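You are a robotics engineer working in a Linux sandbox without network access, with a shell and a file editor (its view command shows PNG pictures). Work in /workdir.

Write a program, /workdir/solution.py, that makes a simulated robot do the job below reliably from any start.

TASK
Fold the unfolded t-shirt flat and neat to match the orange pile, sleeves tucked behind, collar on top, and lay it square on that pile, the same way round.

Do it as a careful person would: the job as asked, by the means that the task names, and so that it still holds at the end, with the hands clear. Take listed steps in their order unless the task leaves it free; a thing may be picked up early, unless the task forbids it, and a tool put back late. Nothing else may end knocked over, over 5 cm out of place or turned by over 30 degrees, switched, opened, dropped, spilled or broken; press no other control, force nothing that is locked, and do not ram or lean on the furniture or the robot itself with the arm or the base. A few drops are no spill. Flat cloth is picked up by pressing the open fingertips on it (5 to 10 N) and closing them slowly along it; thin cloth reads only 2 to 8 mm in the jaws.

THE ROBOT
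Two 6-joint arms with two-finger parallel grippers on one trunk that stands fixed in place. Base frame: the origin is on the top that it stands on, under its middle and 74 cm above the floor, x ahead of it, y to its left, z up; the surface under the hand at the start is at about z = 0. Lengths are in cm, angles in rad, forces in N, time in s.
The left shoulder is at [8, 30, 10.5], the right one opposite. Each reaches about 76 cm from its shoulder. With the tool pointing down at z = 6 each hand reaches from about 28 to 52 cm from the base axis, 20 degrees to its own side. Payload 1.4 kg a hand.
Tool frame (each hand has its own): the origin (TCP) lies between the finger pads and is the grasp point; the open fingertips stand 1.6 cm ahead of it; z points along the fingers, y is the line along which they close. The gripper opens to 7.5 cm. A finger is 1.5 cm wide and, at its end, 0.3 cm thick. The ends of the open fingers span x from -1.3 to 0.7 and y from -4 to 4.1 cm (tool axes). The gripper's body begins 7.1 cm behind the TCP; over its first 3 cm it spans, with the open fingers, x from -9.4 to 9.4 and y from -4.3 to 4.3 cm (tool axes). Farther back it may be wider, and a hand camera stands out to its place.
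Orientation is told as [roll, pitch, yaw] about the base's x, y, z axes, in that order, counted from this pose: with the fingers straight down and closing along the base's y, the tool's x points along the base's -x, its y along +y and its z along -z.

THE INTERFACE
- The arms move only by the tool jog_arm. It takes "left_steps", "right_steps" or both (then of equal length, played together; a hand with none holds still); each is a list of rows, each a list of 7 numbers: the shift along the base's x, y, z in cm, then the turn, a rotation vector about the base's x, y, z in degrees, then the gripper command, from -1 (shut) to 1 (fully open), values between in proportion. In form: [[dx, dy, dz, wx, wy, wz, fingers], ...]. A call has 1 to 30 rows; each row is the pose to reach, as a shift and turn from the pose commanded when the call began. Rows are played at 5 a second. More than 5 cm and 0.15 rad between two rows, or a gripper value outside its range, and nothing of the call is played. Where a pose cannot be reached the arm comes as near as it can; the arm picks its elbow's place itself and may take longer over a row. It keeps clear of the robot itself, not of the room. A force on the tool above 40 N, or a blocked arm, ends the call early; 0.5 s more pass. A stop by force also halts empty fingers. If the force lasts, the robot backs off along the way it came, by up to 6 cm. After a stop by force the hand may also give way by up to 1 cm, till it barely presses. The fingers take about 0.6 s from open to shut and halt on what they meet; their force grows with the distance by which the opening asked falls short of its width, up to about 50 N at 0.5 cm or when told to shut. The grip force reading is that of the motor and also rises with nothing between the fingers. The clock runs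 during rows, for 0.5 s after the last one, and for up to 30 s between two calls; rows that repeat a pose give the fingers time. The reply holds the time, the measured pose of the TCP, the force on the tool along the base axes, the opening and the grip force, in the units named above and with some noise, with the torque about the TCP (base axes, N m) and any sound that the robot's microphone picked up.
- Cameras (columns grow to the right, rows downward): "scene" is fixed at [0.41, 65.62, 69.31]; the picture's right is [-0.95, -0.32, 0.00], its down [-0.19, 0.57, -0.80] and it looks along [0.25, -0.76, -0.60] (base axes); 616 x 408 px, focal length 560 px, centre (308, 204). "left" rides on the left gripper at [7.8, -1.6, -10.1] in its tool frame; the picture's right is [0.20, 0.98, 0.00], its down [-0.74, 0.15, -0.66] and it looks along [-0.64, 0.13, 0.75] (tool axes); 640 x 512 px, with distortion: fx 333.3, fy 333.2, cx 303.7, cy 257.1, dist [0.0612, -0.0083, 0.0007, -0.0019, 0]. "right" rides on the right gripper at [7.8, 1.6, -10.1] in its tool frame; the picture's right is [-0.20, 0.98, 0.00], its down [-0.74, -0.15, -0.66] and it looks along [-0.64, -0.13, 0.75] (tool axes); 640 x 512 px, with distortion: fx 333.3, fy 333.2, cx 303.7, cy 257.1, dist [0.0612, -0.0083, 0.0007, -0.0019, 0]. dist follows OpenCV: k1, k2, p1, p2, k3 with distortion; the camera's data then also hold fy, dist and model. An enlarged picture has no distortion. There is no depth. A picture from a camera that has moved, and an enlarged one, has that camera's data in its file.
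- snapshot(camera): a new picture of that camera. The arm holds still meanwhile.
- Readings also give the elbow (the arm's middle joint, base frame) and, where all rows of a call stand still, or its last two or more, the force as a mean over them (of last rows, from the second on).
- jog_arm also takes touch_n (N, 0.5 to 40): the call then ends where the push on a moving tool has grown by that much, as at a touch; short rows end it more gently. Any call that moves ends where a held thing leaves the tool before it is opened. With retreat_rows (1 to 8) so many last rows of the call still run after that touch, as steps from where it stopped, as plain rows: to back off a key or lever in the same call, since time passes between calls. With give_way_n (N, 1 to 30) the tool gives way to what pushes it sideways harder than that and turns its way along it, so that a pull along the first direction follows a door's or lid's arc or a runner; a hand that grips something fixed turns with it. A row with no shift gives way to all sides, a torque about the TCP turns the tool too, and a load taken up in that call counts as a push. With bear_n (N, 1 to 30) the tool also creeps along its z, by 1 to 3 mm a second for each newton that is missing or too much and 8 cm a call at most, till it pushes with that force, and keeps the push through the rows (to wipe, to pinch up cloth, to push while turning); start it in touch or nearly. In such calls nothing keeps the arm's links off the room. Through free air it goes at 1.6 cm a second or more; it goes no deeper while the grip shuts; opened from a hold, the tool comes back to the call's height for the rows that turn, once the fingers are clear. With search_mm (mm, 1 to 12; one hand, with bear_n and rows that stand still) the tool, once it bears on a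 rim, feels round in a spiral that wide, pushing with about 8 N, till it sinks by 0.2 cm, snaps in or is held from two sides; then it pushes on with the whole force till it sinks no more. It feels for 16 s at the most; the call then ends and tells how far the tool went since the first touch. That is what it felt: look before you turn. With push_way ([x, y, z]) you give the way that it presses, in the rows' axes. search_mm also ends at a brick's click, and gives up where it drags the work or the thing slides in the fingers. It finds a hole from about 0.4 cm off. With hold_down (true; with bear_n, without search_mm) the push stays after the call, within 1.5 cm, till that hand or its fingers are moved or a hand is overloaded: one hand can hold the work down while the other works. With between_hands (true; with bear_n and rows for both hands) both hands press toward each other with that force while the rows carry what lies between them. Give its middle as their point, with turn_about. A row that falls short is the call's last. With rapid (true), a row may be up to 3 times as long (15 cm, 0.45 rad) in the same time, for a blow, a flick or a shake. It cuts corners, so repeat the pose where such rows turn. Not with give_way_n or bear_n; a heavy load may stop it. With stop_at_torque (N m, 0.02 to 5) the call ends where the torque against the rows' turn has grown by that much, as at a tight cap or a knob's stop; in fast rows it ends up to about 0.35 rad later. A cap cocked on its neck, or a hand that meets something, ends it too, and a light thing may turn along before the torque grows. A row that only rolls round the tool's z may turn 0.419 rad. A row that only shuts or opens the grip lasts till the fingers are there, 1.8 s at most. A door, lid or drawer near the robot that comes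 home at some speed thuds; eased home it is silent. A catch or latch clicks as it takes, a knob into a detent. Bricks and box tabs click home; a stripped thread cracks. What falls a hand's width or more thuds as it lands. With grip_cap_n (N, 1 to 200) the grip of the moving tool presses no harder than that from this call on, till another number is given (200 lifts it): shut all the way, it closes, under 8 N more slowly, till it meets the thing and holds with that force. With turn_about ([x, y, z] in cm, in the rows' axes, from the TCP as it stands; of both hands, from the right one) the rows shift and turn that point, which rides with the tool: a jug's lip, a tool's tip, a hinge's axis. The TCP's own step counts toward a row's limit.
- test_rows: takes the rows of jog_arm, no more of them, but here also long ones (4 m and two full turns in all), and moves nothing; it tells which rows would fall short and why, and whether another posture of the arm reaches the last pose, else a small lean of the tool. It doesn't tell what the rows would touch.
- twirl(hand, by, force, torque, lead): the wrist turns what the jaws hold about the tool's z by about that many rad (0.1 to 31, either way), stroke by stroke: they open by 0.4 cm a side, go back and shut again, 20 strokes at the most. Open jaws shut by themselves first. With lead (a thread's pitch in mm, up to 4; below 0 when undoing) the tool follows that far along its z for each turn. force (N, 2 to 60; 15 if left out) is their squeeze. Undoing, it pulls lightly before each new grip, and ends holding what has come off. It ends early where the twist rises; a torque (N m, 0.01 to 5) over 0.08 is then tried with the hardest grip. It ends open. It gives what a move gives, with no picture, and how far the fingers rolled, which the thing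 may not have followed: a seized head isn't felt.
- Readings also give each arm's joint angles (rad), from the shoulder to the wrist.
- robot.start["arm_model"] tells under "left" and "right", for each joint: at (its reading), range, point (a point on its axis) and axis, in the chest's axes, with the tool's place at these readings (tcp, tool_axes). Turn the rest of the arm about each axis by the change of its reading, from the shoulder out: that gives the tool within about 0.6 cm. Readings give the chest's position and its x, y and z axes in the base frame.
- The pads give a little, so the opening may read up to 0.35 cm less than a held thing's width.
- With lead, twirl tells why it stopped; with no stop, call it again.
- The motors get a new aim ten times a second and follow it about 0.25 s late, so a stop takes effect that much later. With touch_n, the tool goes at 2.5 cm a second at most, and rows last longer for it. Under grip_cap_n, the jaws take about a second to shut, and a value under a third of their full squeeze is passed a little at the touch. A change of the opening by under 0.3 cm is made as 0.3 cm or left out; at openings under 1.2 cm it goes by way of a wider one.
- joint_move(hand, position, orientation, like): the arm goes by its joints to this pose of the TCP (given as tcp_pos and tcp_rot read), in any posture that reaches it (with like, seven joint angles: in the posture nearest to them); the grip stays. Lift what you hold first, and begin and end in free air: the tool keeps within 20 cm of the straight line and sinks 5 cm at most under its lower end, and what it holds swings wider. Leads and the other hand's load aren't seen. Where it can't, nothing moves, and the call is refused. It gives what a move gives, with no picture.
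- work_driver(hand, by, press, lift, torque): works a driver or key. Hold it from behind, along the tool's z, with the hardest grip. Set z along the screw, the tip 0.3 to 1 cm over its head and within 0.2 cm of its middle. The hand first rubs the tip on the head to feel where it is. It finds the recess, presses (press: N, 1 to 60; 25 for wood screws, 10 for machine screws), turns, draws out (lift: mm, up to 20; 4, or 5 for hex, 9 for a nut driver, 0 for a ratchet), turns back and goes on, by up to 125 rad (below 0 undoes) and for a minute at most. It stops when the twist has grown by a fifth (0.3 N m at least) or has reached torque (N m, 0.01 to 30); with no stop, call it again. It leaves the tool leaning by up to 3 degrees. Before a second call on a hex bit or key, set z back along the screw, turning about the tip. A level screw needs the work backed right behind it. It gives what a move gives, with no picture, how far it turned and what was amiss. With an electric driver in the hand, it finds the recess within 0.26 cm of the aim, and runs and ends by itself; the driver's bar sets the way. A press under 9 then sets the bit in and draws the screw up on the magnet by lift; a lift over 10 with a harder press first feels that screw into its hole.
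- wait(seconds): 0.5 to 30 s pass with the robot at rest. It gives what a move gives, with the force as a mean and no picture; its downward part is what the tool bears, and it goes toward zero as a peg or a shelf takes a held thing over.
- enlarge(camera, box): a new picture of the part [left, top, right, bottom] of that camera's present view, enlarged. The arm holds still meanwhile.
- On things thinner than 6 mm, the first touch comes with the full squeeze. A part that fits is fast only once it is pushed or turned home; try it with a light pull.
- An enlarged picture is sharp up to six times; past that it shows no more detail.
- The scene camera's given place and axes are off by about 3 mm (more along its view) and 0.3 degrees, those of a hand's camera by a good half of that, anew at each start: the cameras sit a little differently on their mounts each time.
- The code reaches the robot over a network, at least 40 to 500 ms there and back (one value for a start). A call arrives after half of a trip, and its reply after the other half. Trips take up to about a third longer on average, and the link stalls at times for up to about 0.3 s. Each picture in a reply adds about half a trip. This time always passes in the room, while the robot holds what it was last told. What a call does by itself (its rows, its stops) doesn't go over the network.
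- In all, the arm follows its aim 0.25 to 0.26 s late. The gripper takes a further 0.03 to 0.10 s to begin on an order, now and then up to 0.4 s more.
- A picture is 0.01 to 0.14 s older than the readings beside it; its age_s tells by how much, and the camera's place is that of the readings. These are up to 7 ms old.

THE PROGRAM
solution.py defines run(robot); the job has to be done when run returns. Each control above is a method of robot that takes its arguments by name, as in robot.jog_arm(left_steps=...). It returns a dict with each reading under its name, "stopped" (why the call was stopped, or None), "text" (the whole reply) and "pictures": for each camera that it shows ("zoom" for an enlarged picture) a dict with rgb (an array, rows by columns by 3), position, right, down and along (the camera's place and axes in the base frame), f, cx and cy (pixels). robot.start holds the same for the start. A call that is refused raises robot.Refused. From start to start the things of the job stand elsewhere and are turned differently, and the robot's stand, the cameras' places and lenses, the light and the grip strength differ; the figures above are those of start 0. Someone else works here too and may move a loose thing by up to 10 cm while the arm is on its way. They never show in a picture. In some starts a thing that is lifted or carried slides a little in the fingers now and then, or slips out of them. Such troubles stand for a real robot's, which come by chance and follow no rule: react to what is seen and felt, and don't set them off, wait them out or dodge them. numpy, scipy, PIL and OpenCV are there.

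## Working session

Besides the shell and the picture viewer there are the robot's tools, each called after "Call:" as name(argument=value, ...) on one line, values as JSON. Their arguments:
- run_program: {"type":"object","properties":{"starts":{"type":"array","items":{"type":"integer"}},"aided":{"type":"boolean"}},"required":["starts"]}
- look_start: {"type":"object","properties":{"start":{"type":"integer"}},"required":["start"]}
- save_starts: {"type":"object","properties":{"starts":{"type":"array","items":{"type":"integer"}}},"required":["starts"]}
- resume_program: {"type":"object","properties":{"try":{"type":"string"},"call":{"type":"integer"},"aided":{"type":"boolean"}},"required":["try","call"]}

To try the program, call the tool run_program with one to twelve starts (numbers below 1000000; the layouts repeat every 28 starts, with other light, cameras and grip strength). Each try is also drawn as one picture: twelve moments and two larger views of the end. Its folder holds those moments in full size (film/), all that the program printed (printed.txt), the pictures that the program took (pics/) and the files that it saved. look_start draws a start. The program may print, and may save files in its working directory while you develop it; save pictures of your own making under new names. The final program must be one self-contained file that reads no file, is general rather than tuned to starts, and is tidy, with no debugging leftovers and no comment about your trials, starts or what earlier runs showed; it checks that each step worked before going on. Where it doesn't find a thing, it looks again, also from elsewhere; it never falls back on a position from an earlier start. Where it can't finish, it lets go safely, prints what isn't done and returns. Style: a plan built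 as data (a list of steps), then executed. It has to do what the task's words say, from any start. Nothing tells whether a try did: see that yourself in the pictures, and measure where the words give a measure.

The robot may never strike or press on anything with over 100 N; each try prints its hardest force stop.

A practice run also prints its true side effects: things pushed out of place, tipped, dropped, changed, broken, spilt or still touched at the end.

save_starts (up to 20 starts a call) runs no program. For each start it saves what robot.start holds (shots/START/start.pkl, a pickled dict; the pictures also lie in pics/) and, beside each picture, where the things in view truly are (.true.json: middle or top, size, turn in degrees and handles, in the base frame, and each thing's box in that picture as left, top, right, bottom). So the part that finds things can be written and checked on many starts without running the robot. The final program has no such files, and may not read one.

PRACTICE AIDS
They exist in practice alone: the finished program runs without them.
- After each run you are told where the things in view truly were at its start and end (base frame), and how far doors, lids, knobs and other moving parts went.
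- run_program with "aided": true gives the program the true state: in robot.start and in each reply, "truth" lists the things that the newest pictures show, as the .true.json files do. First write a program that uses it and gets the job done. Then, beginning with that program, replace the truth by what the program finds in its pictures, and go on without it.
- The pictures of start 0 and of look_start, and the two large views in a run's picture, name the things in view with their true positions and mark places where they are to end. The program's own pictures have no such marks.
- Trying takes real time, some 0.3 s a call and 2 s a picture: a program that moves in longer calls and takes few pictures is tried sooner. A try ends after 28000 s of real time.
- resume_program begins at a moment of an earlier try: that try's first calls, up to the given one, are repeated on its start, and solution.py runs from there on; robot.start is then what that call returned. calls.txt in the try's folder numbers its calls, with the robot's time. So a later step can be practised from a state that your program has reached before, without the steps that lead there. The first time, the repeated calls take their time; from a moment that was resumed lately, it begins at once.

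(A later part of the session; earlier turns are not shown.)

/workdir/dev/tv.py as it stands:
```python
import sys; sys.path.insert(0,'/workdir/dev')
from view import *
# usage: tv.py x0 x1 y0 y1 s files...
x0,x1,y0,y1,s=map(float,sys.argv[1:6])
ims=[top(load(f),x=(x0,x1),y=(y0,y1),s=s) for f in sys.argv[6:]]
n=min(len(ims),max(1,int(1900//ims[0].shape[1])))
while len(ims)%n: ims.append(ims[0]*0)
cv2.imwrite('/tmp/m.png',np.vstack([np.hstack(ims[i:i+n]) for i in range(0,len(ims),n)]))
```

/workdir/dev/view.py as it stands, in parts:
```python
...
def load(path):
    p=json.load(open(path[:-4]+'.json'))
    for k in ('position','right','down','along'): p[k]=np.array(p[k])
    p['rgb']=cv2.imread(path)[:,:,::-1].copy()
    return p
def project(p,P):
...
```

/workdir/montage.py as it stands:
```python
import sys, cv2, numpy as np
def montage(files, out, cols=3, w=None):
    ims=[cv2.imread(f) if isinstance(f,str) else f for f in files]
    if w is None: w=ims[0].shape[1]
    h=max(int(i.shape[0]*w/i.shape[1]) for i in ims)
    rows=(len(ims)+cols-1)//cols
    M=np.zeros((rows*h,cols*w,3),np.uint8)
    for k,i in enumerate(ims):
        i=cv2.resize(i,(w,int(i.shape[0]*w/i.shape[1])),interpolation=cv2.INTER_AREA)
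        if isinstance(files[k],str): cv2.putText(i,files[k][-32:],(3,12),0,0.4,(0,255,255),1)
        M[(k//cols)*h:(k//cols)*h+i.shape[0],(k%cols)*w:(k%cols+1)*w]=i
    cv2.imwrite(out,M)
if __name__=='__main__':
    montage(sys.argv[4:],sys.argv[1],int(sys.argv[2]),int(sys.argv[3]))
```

View /tmp/m.png

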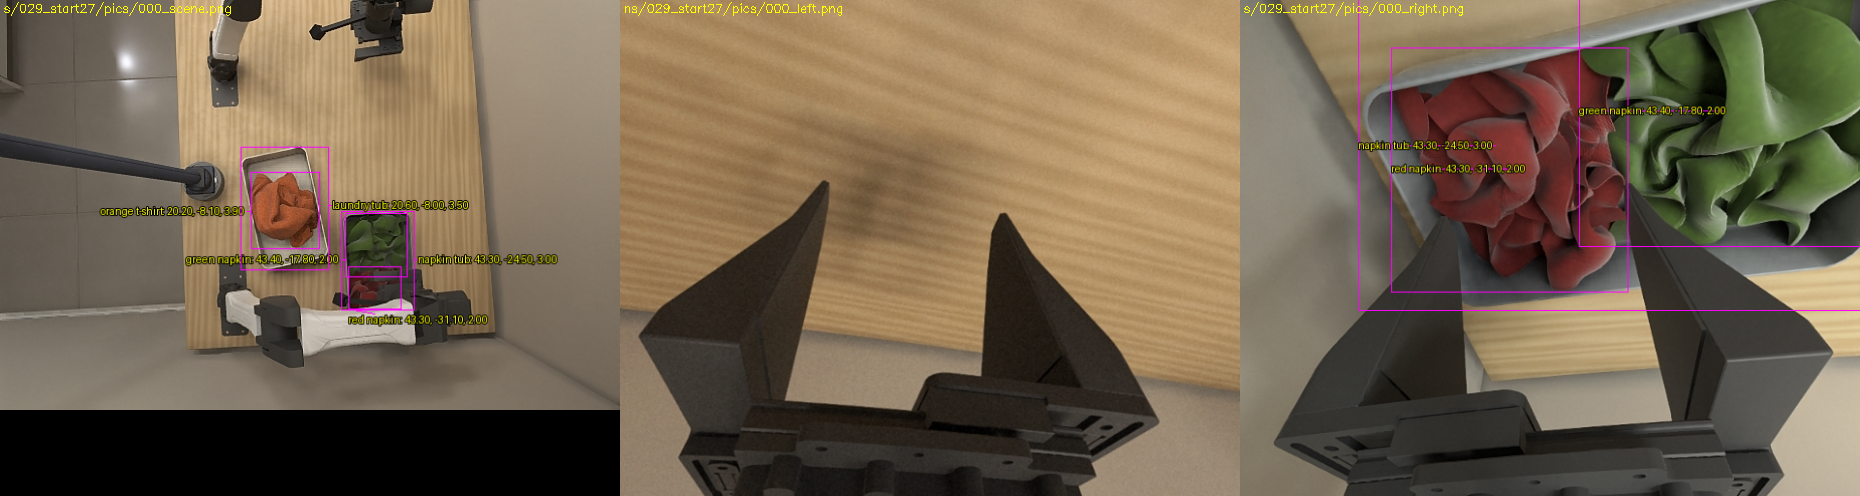

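```bash
cd /workdir; which gcc cc g++ clang tcc; sed -n '/^def run/,$p' runs/025_start27/solution.py; sed -n '125,150p' runs/025_start27/calls.txt | cut -c1-150; python3 dev/tv.py 15 72 -15 55 12 runs/025_start27/pics/147_zoom.png runs/025_start27/pics/164_zoom.png
```

```text
def run(robot):
    a=Arms(robot)
    grab(a,L_,[58.5,17],88,gap=3.2)
    S=np.array([25.5,18.7])
    sweep(a,[{L_:fit(L_,np.r_[S+31*np.array([np.cos(np.radians(t)),np.sin(np.radians(t))]),z],tool(t))} for t,z in ((5,8),(25,10),(48,10))])
    look(a,(290,0,470,170))
    grab(a,R_,[26,18.5],88,gap=3.2,prefer=-70)
    half=16.5
    sweep(a,[line((40,26),12,55,half),line((45,22),24,75,half),line((48,22),34,90,half)],hold=3)
    truth(a);a.snap(L_);a.snap(R_)
    sweep(a,[line((50,22),32,90,half),line((42,22),24,90,half),line((35,22),17.5,90,half)],hold=1,speed=12)
    truth(a)
    sweep(a,[line((42,22),16,90,half),line((50,22),9,90,half),line((58,22),1.5,90,half)],hold=1,speed=12)
    truth(a)
    release(a)
    park(a)
    side_look(a);truth(a)
125 202.8 s snapshot
126 204.2 s jog_arm
127 205.4 s jog_arm
128 207.8 s jog_arm
129 210.5 s jog_arm
130 210.6 s enlarge
131 210.7 s snapshotwhich: no gcc in (/usr/local/sbin:/usr/local/bin:/usr/sbin:/usr/bin:/sbin:/bin)
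which: no cc in (/usr/local/sbin:/usr/local/bin:/usr/sbin:/usr/bin:/sbin:/bin)
which: no g++ in (/usr/local/sbin:/usr/local/bin:/usr/sbin:/usr/bin:/sbin:/bin)
which: no clang in (/usr/local/sbin:/usr/local/bin:/usr/sbin:/usr/bin:/sbin:/bin)
which: no tcc in (/usr/local/sbin:/usr/local/bin:/usr/sbin:/usr/bin:/sbin:/bin)
```

View /tmp/m.png

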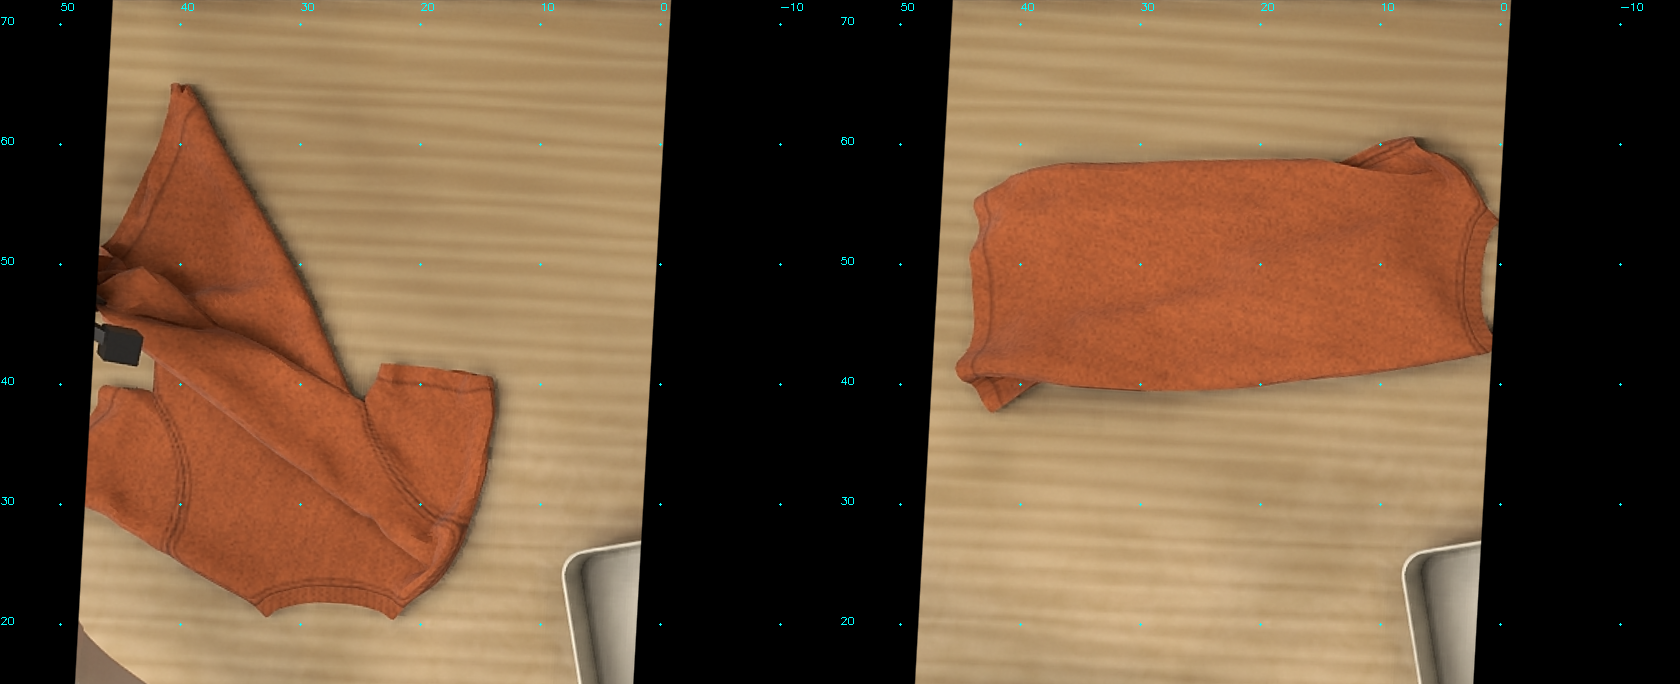

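```bash
cd /workdir; python3 - <<'E'
import pickle,json,glob,numpy as np
s=pickle.load(open('shots/0/start.pkl','rb'))
print(s['arm_model']['left'])
for i in range(28):
    p=json.load(open(f'shots/{i}/pics/000_scene.json'));print(i,np.round(p['position']),np.round(p['along'],2),p['f'])
E
python3 montage.py /tmp/m.png 3 616 shots/{0,1,2,3,4,5,6,7,8}/pics/000_scene.png
```

```text
{'at': [0.00454, 0.43494, 0.0, 1.26501, 1.44635, 1.56853, 0.00663], 'range': [[-2.58309, 3.01942], [-1.53589, 2.05949], [0.0, 0.0], [0.03491, 3.05433], [-1.53589, 1.53589], [0.03491, 3.10669], [-2.05949, 2.05949]], 'point': [[6.0, 30.0, -4.09], [8.0, 29.99, 0.0], [8.0, 29.99, 0.0], [19.12, 29.94, 23.95], [44.19, 29.82, 26.74], [48.11, 29.81, 19.32], [44.14, 29.82, 15.81]], 'axis': [[0.0, 0.0, -1.0], [0.0046, 1.0, 0.0], [0.0, 0.0, 0.0], [0.0046, 1.0, 0.0], [0.0046, 1.0, 0.0], [1.0, -0.0046, -0.0047], [0.0047, 0.0023, 1.0]], 'slides': [False, False, False, False, False, False, False], 'tcp': [39.68, 29.78, 2.73], 'tool_axes': [[-1.0, -0.002, 0.0047], [-0.002, 1.0, -0.0023], [-0.0047, -0.0023, -1.0]]}
0 [ 0. 66. 69.] [ 0.25 -0.76 -0.6 ] 560.5
1 [16. 56. 81.] [ 0.06 -0.64 -0.76] 510.9
2 [-23. -20.  85.] [ 0.56  0.21 -0.81] 560.5
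3 [  8.  74. 113.] [ 0.08 -0.59 -0.8 ] 560.5
4 [-7. 62. 70.] [ 0.36 -0.72 -0.59] 560.5
5 [-23. -13.  87.] [ 0.55  0.12 -0.82] 560.5
6 [ 9. 47. 90.] [ 0.12 -0.52 -0.85] 560.5
7 [-44. -28.  60.] [ 0.82  0.32 -0.48] 560.5
8 [10. 52. 86.] [ 0.09 -0.56 -0.82] 560.5
9 [ 4. 64. 71.] [ 0.24 -0.75 -0.61] 560.5
10 [ 13.  71. 116.] [ 0.04 -0.55 -0.83] 560.5
11 [-18.  56.  73.] [ 0.49 -0.64 -0.59] 560.5
12 [ 9. 65. 72.] [ 0.14 -0.74 -0.65] 560.5
13 [29. 48. 86.] [-0.08 -0.5  -0.86] 505.9
14 [22. 54. 84.] [-0.06 -0.58 -0.81] 497.0
15 [32. 48. 85.] [-0.13 -0.53 -0.84] 421.5
16 [-15. -45.  77.] [ 0.45  0.52 -0.73] 560.5
17 [ 7. 66. 68.] [ 0.21 -0.78 -0.59] 560.5
18 [-69.  -9.  90.] [ 0.77  0.06 -0.63] 560.5
19 [-2. 54. 81.] [ 0.29 -0.62 -0.73] 560.5
20 [ 1. 62. 74.] [ 0.24 -0.71 -0.66] 560.5
21 [-2. 68. 65.] [ 0.3  -0.79 -0.53] 560.5
22 [-3. 94. 90.] [ 0.2  -0.78 -0.59] 560.5
23 [-29.  88.  85.] [ 0.45 -0.72 -0.53] 560.5
24 [-39.  -5.  73.] [ 0.73  0.05 -0.69] 560.5
25 [-10.  64.  66.] [ 0.42 -0.74 -0.53] 560.5
26 [20. 55. 81.] [ 0.02 -0.65 -0.76] 455.9
27 [ 26. -13. 103.] [ 0.    0.06 -1.  ] 390.2
```

View /tmp/m.png

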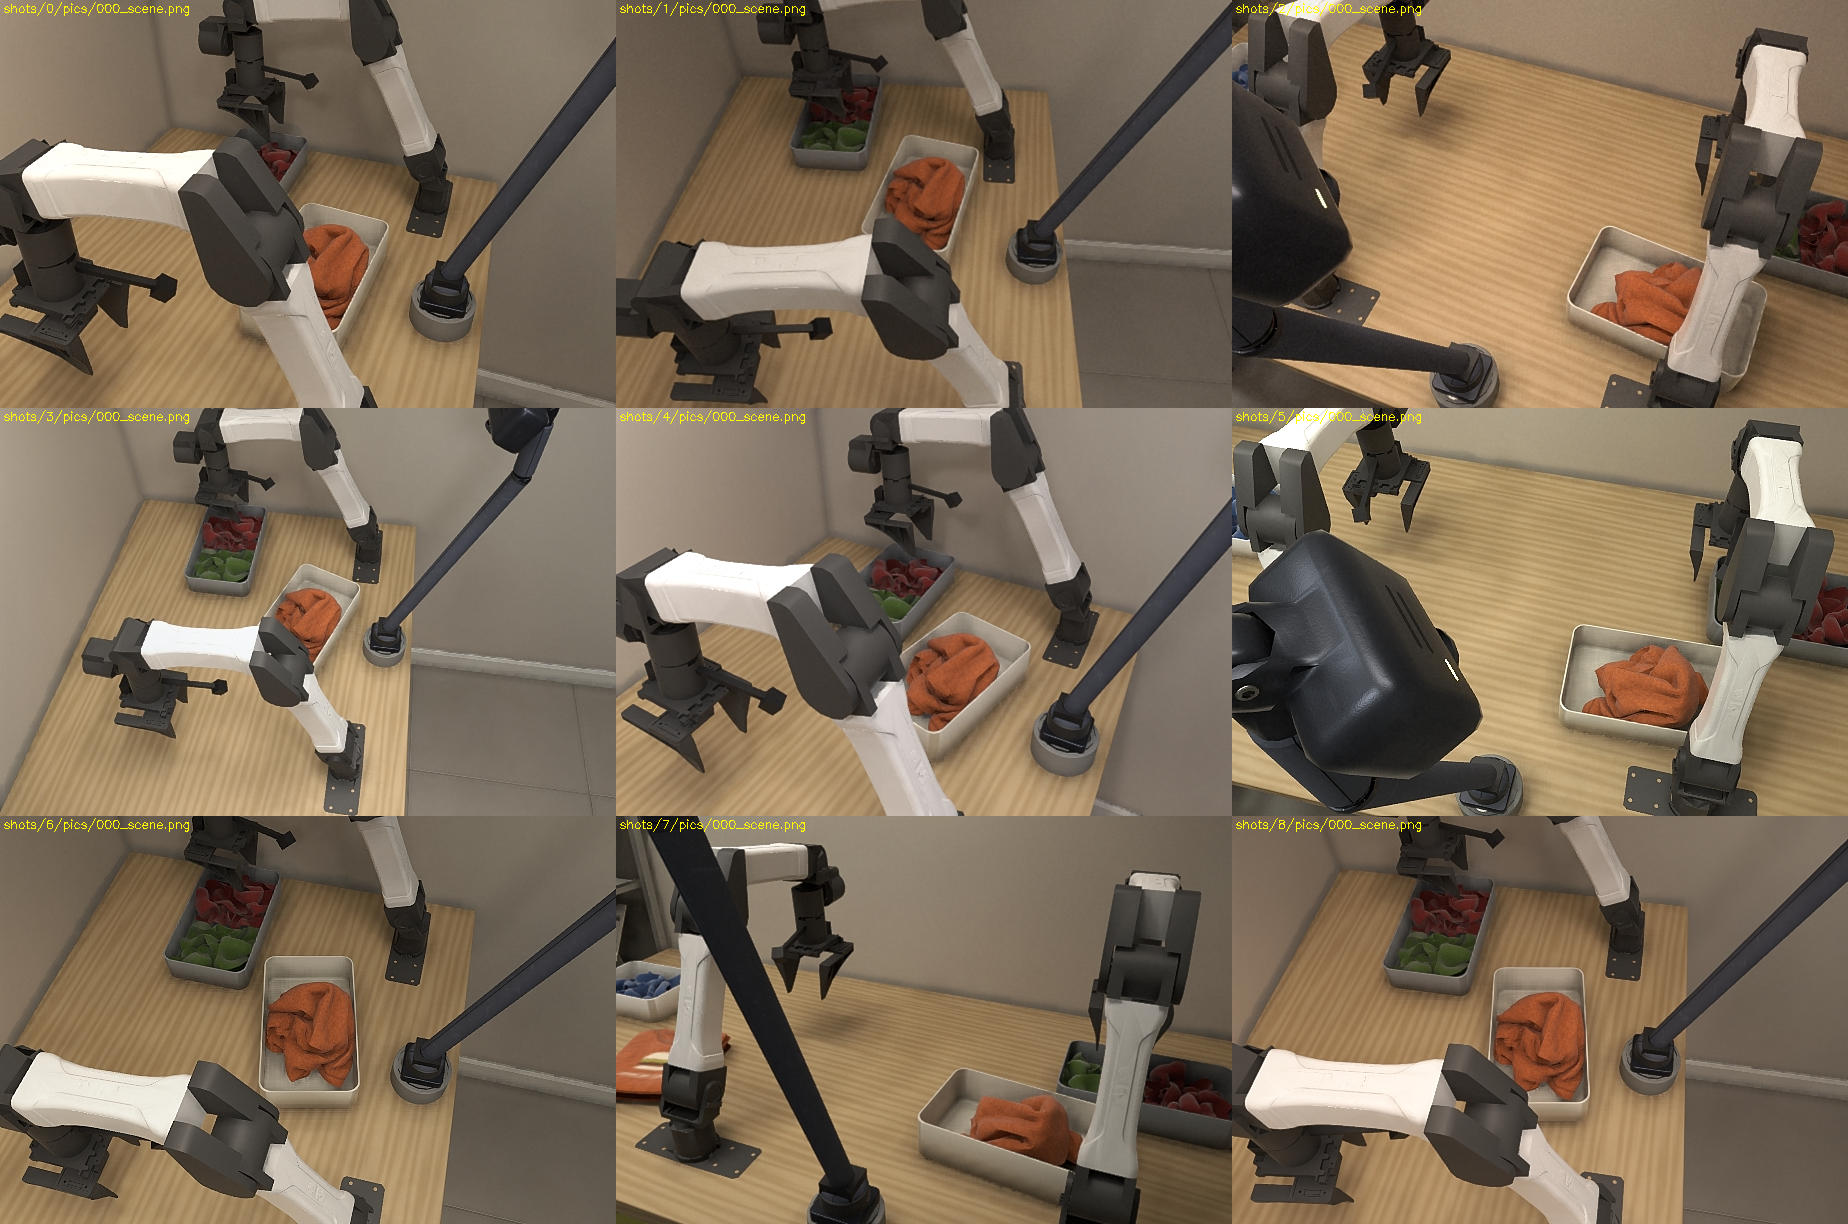

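```bash
mkdir -p /workdir/src; cd /workdir; cat > src/a_kin.py <<'E'
"""Folds the crumpled t-shirt and lays it on the orange pile."""
import numpy as np
import cv2
from scipy.optimize import least_squares
from scipy.ndimage import map_coordinates
from scipy.spatial import cKDTree
from scipy.spatial.transform import Rotation as Rot

# ---------------------------------------------------------------- the arms

LEFT, RIGHT = "left", "right"
HANDS = (LEFT, RIGHT)
OTHER = {LEFT: RIGHT, RIGHT: LEFT}
SIDE = {LEFT: 1.0, RIGHT: -1.0}
FOOT = {h: np.array([6.0, 30.0 * SIDE[h], 10.5]) for h in HANDS}
DOWN = np.diag([-1.0, 1.0, -1.0])
LINKS, CRANK = np.array([26.4, 25.22, 7.4]), 0.24
TIP = np.array([4.4, 0.0, 18.23])           # finger tips from the wrist, tool axes
TIP_AHEAD = 1.6                             # finger tips from the TCP
Q_LO = np.array([-2.55, -1.53, 0.04, -1.53, -1.53, -2.05])
Q_HI = np.array([2.55, 2.05, 3.05, 1.53, 1.53, 2.05])
# Balls (x, y, z, radius) that fill the hand, from the finger tips in tool axes; the camera's y is for the left hand.
HAND_BALLS = np.array([[-4.4, 0, -18.2, 3.6], [-4.4, 0, -13.5, 3.4], [-8, 2.4, -9.8, 2.6], [-8, -2.4, -9.8, 2.6],
                       [-2, 2.4, -9.8, 2.6], [-2, -2.4, -9.8, 2.6], [3.5, -0.8, -11.7, 1.4], [7.8, -1.6, -11.7, 2.0],
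                       [-2, 0, -5.5, 2.6]])
ARM_RADII = np.array([4.5, 4.0, 4.0, 5.0, 5.0, 4.0, 4.0, 4.0, 3.6])
RADII = np.r_[ARM_RADII, HAND_BALLS[:, 3]]


def unit(deg):
    return np.array([np.cos(np.radians(deg)), np.sin(np.radians(deg))])


def bearing(v):
    return float(np.degrees(np.arctan2(v[1], v[0])))


def wrap(deg, period=360.0):
    return (deg + period / 2) % period - period / 2


def at(xy, z):
    return np.array([xy[0], xy[1], z], float)


def forward(h, Q):
    """Finger tips, tool axes and the balls' centres for rows of joint angles."""
    Q = np.atleast_2d(Q)
    slope = np.c_[Q[:, 1], Q[:, 1] + Q[:, 2] - CRANK, Q[:, 1:4].sum(1)]
    out = np.c_[np.cos(Q[:, 0]), np.sin(Q[:, 0]), np.zeros(len(Q))][:, None]
    limbs = (np.sin(slope)[..., None] * out + np.cos(slope)[..., None] * [0, 0, 1.0]) * LINKS[:, None]
    shoulder = FOOT[h] + 2.0 * out[:, 0]
    elbow, fore, wrist = (shoulder[:, None] + np.cumsum(limbs, 1)).transpose(1, 0, 2)
    R = (Rot.from_euler("z", Q[:, :1]) * Rot.from_euler("YXZ", np.c_[slope[:, 2] - np.pi, Q[:, 4:]])).as_matrix() @ DOWN
    tip = wrist + R @ TIP
    lifted = elbow + 6.0 * (np.sin(slope[:, 1:2] - 1.33) * out[:, 0] + np.cos(slope[:, 1:2] - 1.33) * [0, 0, 1.0])
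    roll_motor = wrist - 4.0 * (np.sin(slope[:, 2:] + 1.57) * out[:, 0] + np.cos(slope[:, 2:] + 1.57) * [0, 0, 1.0])
    arm = [shoulder, (2 * shoulder + elbow) / 3, (shoulder + 2 * elbow) / 3, elbow, (2 * lifted + elbow) / 3,
           0.68 * lifted + 0.32 * fore, 0.34 * lifted + 0.66 * fore, fore, roll_motor]
    hand = tip[:, None] + (HAND_BALLS[:, :3] * [1, SIDE[h], 1]) @ R.transpose(0, 2, 1)
    return tip, R, np.concatenate([np.stack(arm, 1), hand], 1)


def inverse(h, tip, R):
    """Joint angles for rows of tool axes, and by how much the arm is too short for each."""
    R = R.reshape(-1, 3, 3)
    w = tip - R @ TIP - FOOT[h]
    yaw = np.arctan2(w[:, 1], w[:, 0])
    M = Rot.from_euler("z", -yaw[:, None]).as_matrix() @ R @ DOWN
    last = np.pi + np.arctan2(M[:, 0, 2], M[:, 2, 2])
    r = np.hypot(w[:, 0], w[:, 1]) - 2.0 - LINKS[2] * np.sin(last)
    z = w[:, 2] - LINKS[2] * np.cos(last)
    c = np.clip((r * r + z * z - LINKS[0] ** 2 - LINKS[1] ** 2) / (2 * LINKS[0] * LINKS[1]), -1, 1)
    bend = np.arccos(c)
    a = np.arctan2(r, z) - np.arctan2(LINKS[1] * np.sin(bend), LINKS[0] + LINKS[1] * c)
    Q = np.c_[yaw, a, bend + CRANK, last - a - bend - CRANK, np.arcsin(-np.clip(M[:, 1, 2], -1, 1)),
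              np.arctan2(M[:, 1, 0], M[:, 1, 1])]
    return Q, np.hypot(r, z) - LINKS[0] - LINKS[1]
E
cat > /tmp/t.py <<'E'
import sys,pickle;sys.path[:0]=['/workdir/src','/workdir/dev']
from a_kin import *
import view
ims=[]
for s in (0,3,4,7):
    st=pickle.load(open(f'/workdir/shots/{s}/start.pkl','rb'));p=view.load(f'/workdir/shots/{s}/pics/000_scene.png')
    im=cv2.resize(p['rgb'][:,:,::-1],None,fx=1.5,fy=1.5)
    for h in HANDS:
        R=Rot.from_euler('xyz',st[h+'_tcp_rot']).as_matrix()@DOWN;tip=np.array(st[h+'_tcp_pos'])+1.6*R[:,2]
        Q,ex=inverse(h,tip,R);t,R2,B=forward(h,Q);print(Q.round(3),st[h+'_joint angles'],np.abs(t-tip).max(),np.abs(R2-R).max())
        for b,r in zip(B[0],RADII):
            uv=view.project(p,b[None])[0]*1.5;cv2.circle(im,tuple(map(int,uv)),int(1.5*r*p['f']/((b-p['position'])@p['along'])),(0,255,0),1)
    ims.append(im)
cv2.imwrite('/tmp/m.png',np.vstack([np.hstack(ims[:2]),np.hstack(ims[2:])]))
E
python3 /tmp/t.py
```

```text
[[-5.000e-03  4.360e-01  1.263e+00  1.447e+00 -1.000e-03  7.000e-03]] [0.005, 0.435, 0.0, 1.265, 1.447, 1.569, 0.007] 5.329070518200751e-15 4.597017211338539e-17
[[ 0.003  0.436  1.268  1.433  0.002 -0.006]] [0.003, 0.436, 0.0, 1.269, 1.433, 1.569, 0.007] 7.105427357601002e-15 1.214306433183765e-16
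[[-0.004  0.433  1.268  1.443 -0.002  0.007]] [0.005, 0.433, 0.0, 1.267, 1.443, 1.569, 0.007] 7.105427357601002e-15 2.905661822261152e-17
[[0.004 0.434 1.271 1.433 0.003 0.005]] [0.005, 0.433, 0.0, 1.271, 1.433, 1.567, -0.003] 1.7763568394002505e-15 4.0505793164058446e-16
[[-0.004  0.433  1.306  1.404 -0.004  0.006]] [0.003, 0.433, 0.0, 1.307, 1.403, 1.567, 0.005] 0.0 5.898059818321144e-17
[[ 5.000e-03  4.320e-01  1.272e+00  1.428e+00  1.000e-03 -6.000e-03]] [0.005, 0.433, 0.0, 1.272, 1.428, 1.569, 0.005] 0.0 3.642919299551295e-17
[[-5.000e-03  4.350e-01  1.267e+00  1.441e+00 -1.000e-03  7.000e-03]] [0.005, 0.435, 0.0, 1.267, 1.442, 1.569, 0.007] 3.552713678800501e-15 2.927345865710862e-16
[[ 0.004  0.433  1.272  1.433  0.003 -0.008]] [0.003, 0.435, 0.0, 1.271, 1.433, 1.567, 0.007] 8.881784197001252e-15 4.440892098500626e-16
```

View /tmp/m.png

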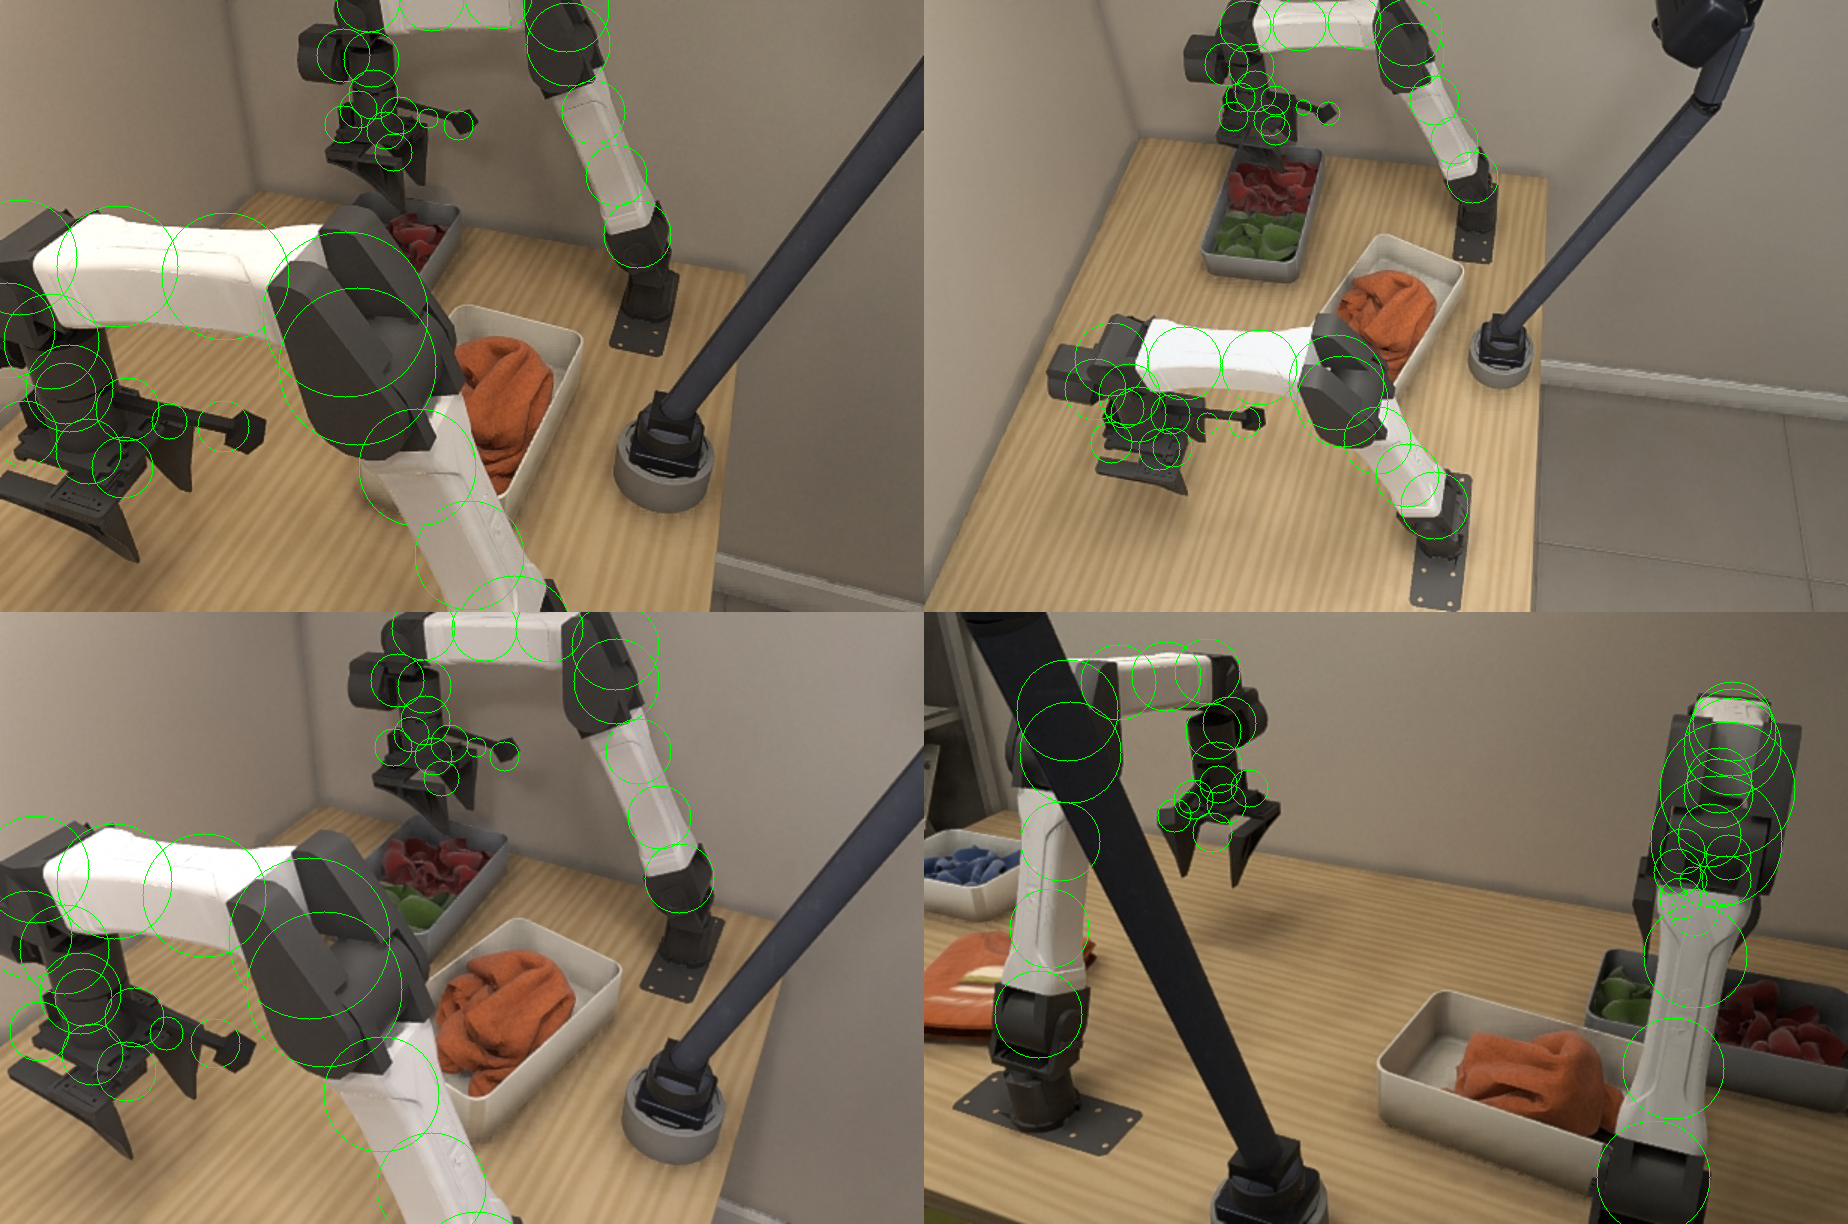

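```bash
cd /workdir; cut -c1-150 runs/025_start27/log.txt | grep -v level | head -50; cut -c1-150 runs/010_start27/log.txt | head -40;  sed -n '/^def run/,$p' runs/010_start27/solution.py
```

```text
t=171.7 real 2.5/4.9 left cmd [58.  17.   9.5] at [57.8, 16.8, 9.72] F [8.7, -1.8, 2.3] gap 3.13 0.0
t=173.1 real 3.0/1.4 left cmd [58.  17.   2.1] at [57.99, 16.8, 2.72] F [-9.1, 2.6, 4.2] gap 3.13 0.2
t=180.4 real 24.8/7.3 left cmd [58.  17.   2.1] at [58.19, 16.67, 1.38] F [0.8, -0.6, 7.7] gap 0.32 8.1
t=183.4 real 10.0/3.0 left cmd [46.2 41.7 10. ] at [46.0, 42.0, 9.38] F [-7.6, -3.5, -3.1] gap 0.32 7.0
t=186.9 real 10.9/3.5 right cmd [25.5 18.4  9.5] at [25.3, 18.48, 9.34] F [-1.9, -4.6, -2.0] gap 3.24 0.0
t=188.3 real 4.0/1.4 right cmd [25.5 18.4  2.1] at [25.45, 18.44, 2.57] F [2.1, 5.7, 9.6] gap 3.24 0.0
t=191.1 real 9.3/2.8 right cmd [25.5 18.4  2.1] at [25.59, 18.97, 2.56] F [0.7, 4.8, 9.3] gap 0.22 43.7
t=196.0 real 15.8/4.9 left cmd [47.  38.3 35.2] at [46.52, 38.31, 34.36] F [-1.3, -1.1, -2.2] gap 0.29 5.8
t=196.0 real 15.8/4.9 right cmd [46.9  4.6 34.8] at [46.75, 4.18, 33.86] F [0.6, 2.1, 1.2] gap 0.22 43.9
   shirt {'own_corners': [[47.1, 46.8, 10.3], [49.5, 39.7, 29.5], [51.4, 9.5, 23.1], [43.7, 15.2, 0.6]], 'neck': [48.3, 2.7, 21.9], 'lies_open': 0.15,
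   shirt {'own_corners': [[47.1, 46.8, 10.3], [49.5, 39.7, 29.5], [51.6, 9.5, 23.1], [43.7, 15.2, 0.6]], 'neck': [48.3, 2.7, 21.9], 'lies_open': 0.15,
   shirt {'own_corners': [[47.0, 46.8, 10.3], [49.5, 39.7, 29.5], [51.8, 9.5, 23.2], [43.7, 15.2, 0.6]], 'neck': [48.3, 2.7, 21.9], 'lies_open': 0.15,
t=199.3 real 8.3/3.3 left cmd [34.8 38.4 19.1] at [34.39, 38.23, 18.47] F [2.6, -0.8, 0.4] gap 0.29 5.9
t=199.3 real 8.3/3.3 right cmd [34.7  5.1 19. ] at [34.8, 4.95, 18.4] F [0.9, 3.2, 2.2] gap 0.22 43.4
   shirt {'own_corners': [[39.7, 43.8, 0.2], [36.3, 39.4, 11.3], [38.3, 9.1, 6.3], [43.8, 15.0, 0.4]], 'neck': [36.8, 1.7, 7.5], 'lies_open': 0.34, 't
t=202.8 real 9.6/3.5 left cmd [57.8 38.5  3.1] at [57.34, 38.52, 2.71] F [-0.1, -0.4, 1.2] gap 0.29 5.7
t=202.8 real 9.6/3.5 right cmd [57.3  5.   2.8] at [57.25, 4.92, 2.7] F [-6.3, -1.6, 4.0] gap 0.22 43.3
   shirt {'own_corners': [[40.4, 43.5, 0.2], [52.6, 38.8, 0.2], [51.2, 8.7, 1.4], [45.4, 14.8, 0.8]], 'neck': [49.3, 1.6, 0.2], 'lies_open': 0.51, 'to
t=204.2 real 4.4/1.4 left cmd [57.8 38.5  3.1] at [57.42, 38.54, 2.62] F [-1.4, 0.6, 0.2] gap 2.27 0.0
t=204.2 real 4.4/1.4 right cmd [57.3  5.   2.8] at [57.57, 5.2, 3.28] F [-1.9, -2.0, 2.6] gap 2.23 0.0
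t=205.4 real 2.8/1.2 left cmd [57.8 38.5 11.1] at [57.55, 38.72, 10.34] F [-0.4, -1.4, -1.7] gap 2.27 0.1
t=205.4 real 2.8/1.2 right cmd [57.3  5.  10.8] at [57.22, 4.45, 9.97] F [8.9, 7.5, 0.7] gap 2.23 0.1
t=207.8 real 1.2/2.4 right cmd [ 38. -20.  25.] at [37.9, -20.63, 24.24] F [3.5, 1.8, 2.9] gap 2.23 0.0
t=210.5 real 1.5/2.7 left cmd [30. 62. 22.] at [29.71, 62.27, 21.33] F [3.4, 3.4, 3.8] gap 2.27 0.1
   shirt {'own_corners': [[40.4, 43.5, 0.2], [52.4, 38.7, 0.2], [51.1, 8.9, 1.2], [45.3, 14.8, 0.8]], 'neck': [49.3, 1.7, 0.2], 'lies_open': 0.53, 'to
def run(robot):
    a=Arms(robot)
    L='left';Rr='right'
    a.go(right=([24,-17,30],tool(36,50)),left=aim(L,[43,14,54],90),joint=True,hold=10)
    t=truth(a)
    B=np.array(t['own_corners'][1])+[0,0,0.5]
    R=tool(heading(Rr,B),70)
    a.go(right=(B-R[:,2]*8,R),joint=True)
    t=truth(a);a.snap(Rr)
    B=np.array(t['own_corners'][1])+[0,0,0.5]
    a.go(right=(B+R[:,2]*0.5,R))
    a.snap(Rr)
    a.go(right=(B+R[:,2]*0.5,R,-1),n=1)
    a.snap(Rr)
    a.go(left=aim(L,[40,32,46],80),right=aim(Rr,[42,4,46],80),hold=5)
    truth(a)
    a.go(left=aim(L,[58,32,30],60),right=aim(Rr,[58,4,30],60),speed=24)
    a.go(left=aim(L,[54,32,20],50),right=aim(Rr,[54,4,20],50),speed=24)
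    truth(a)
    a.go(left=aim(L,[34,32,5],30),right=aim(Rr,[34,4,5],30),speed=15)
    truth(a)
    a.go(left=aim(L,[20,44,4],20),right=aim(Rr,[22,16,4],30),speed=15)
    truth(a)
    a.go(left=(*a.cmd[L],1),right=(*a.cmd[Rr],1),n=1)
    a.go(left=aim(L,[20,44,16],20),right=aim(Rr,[22,16,16],30))
    c=np.array([40,22.])
    a.go(right=([32,-20,25],tool(20,40)),joint=True)
    a.go(left=view_pose(L,c,24,26,vmax=220),joint=True,hold=2)
    p=a.snap(L);zoom(a,L,p,c,24,26)cut: runs/010_start27/log.txt: No such file or directory
```

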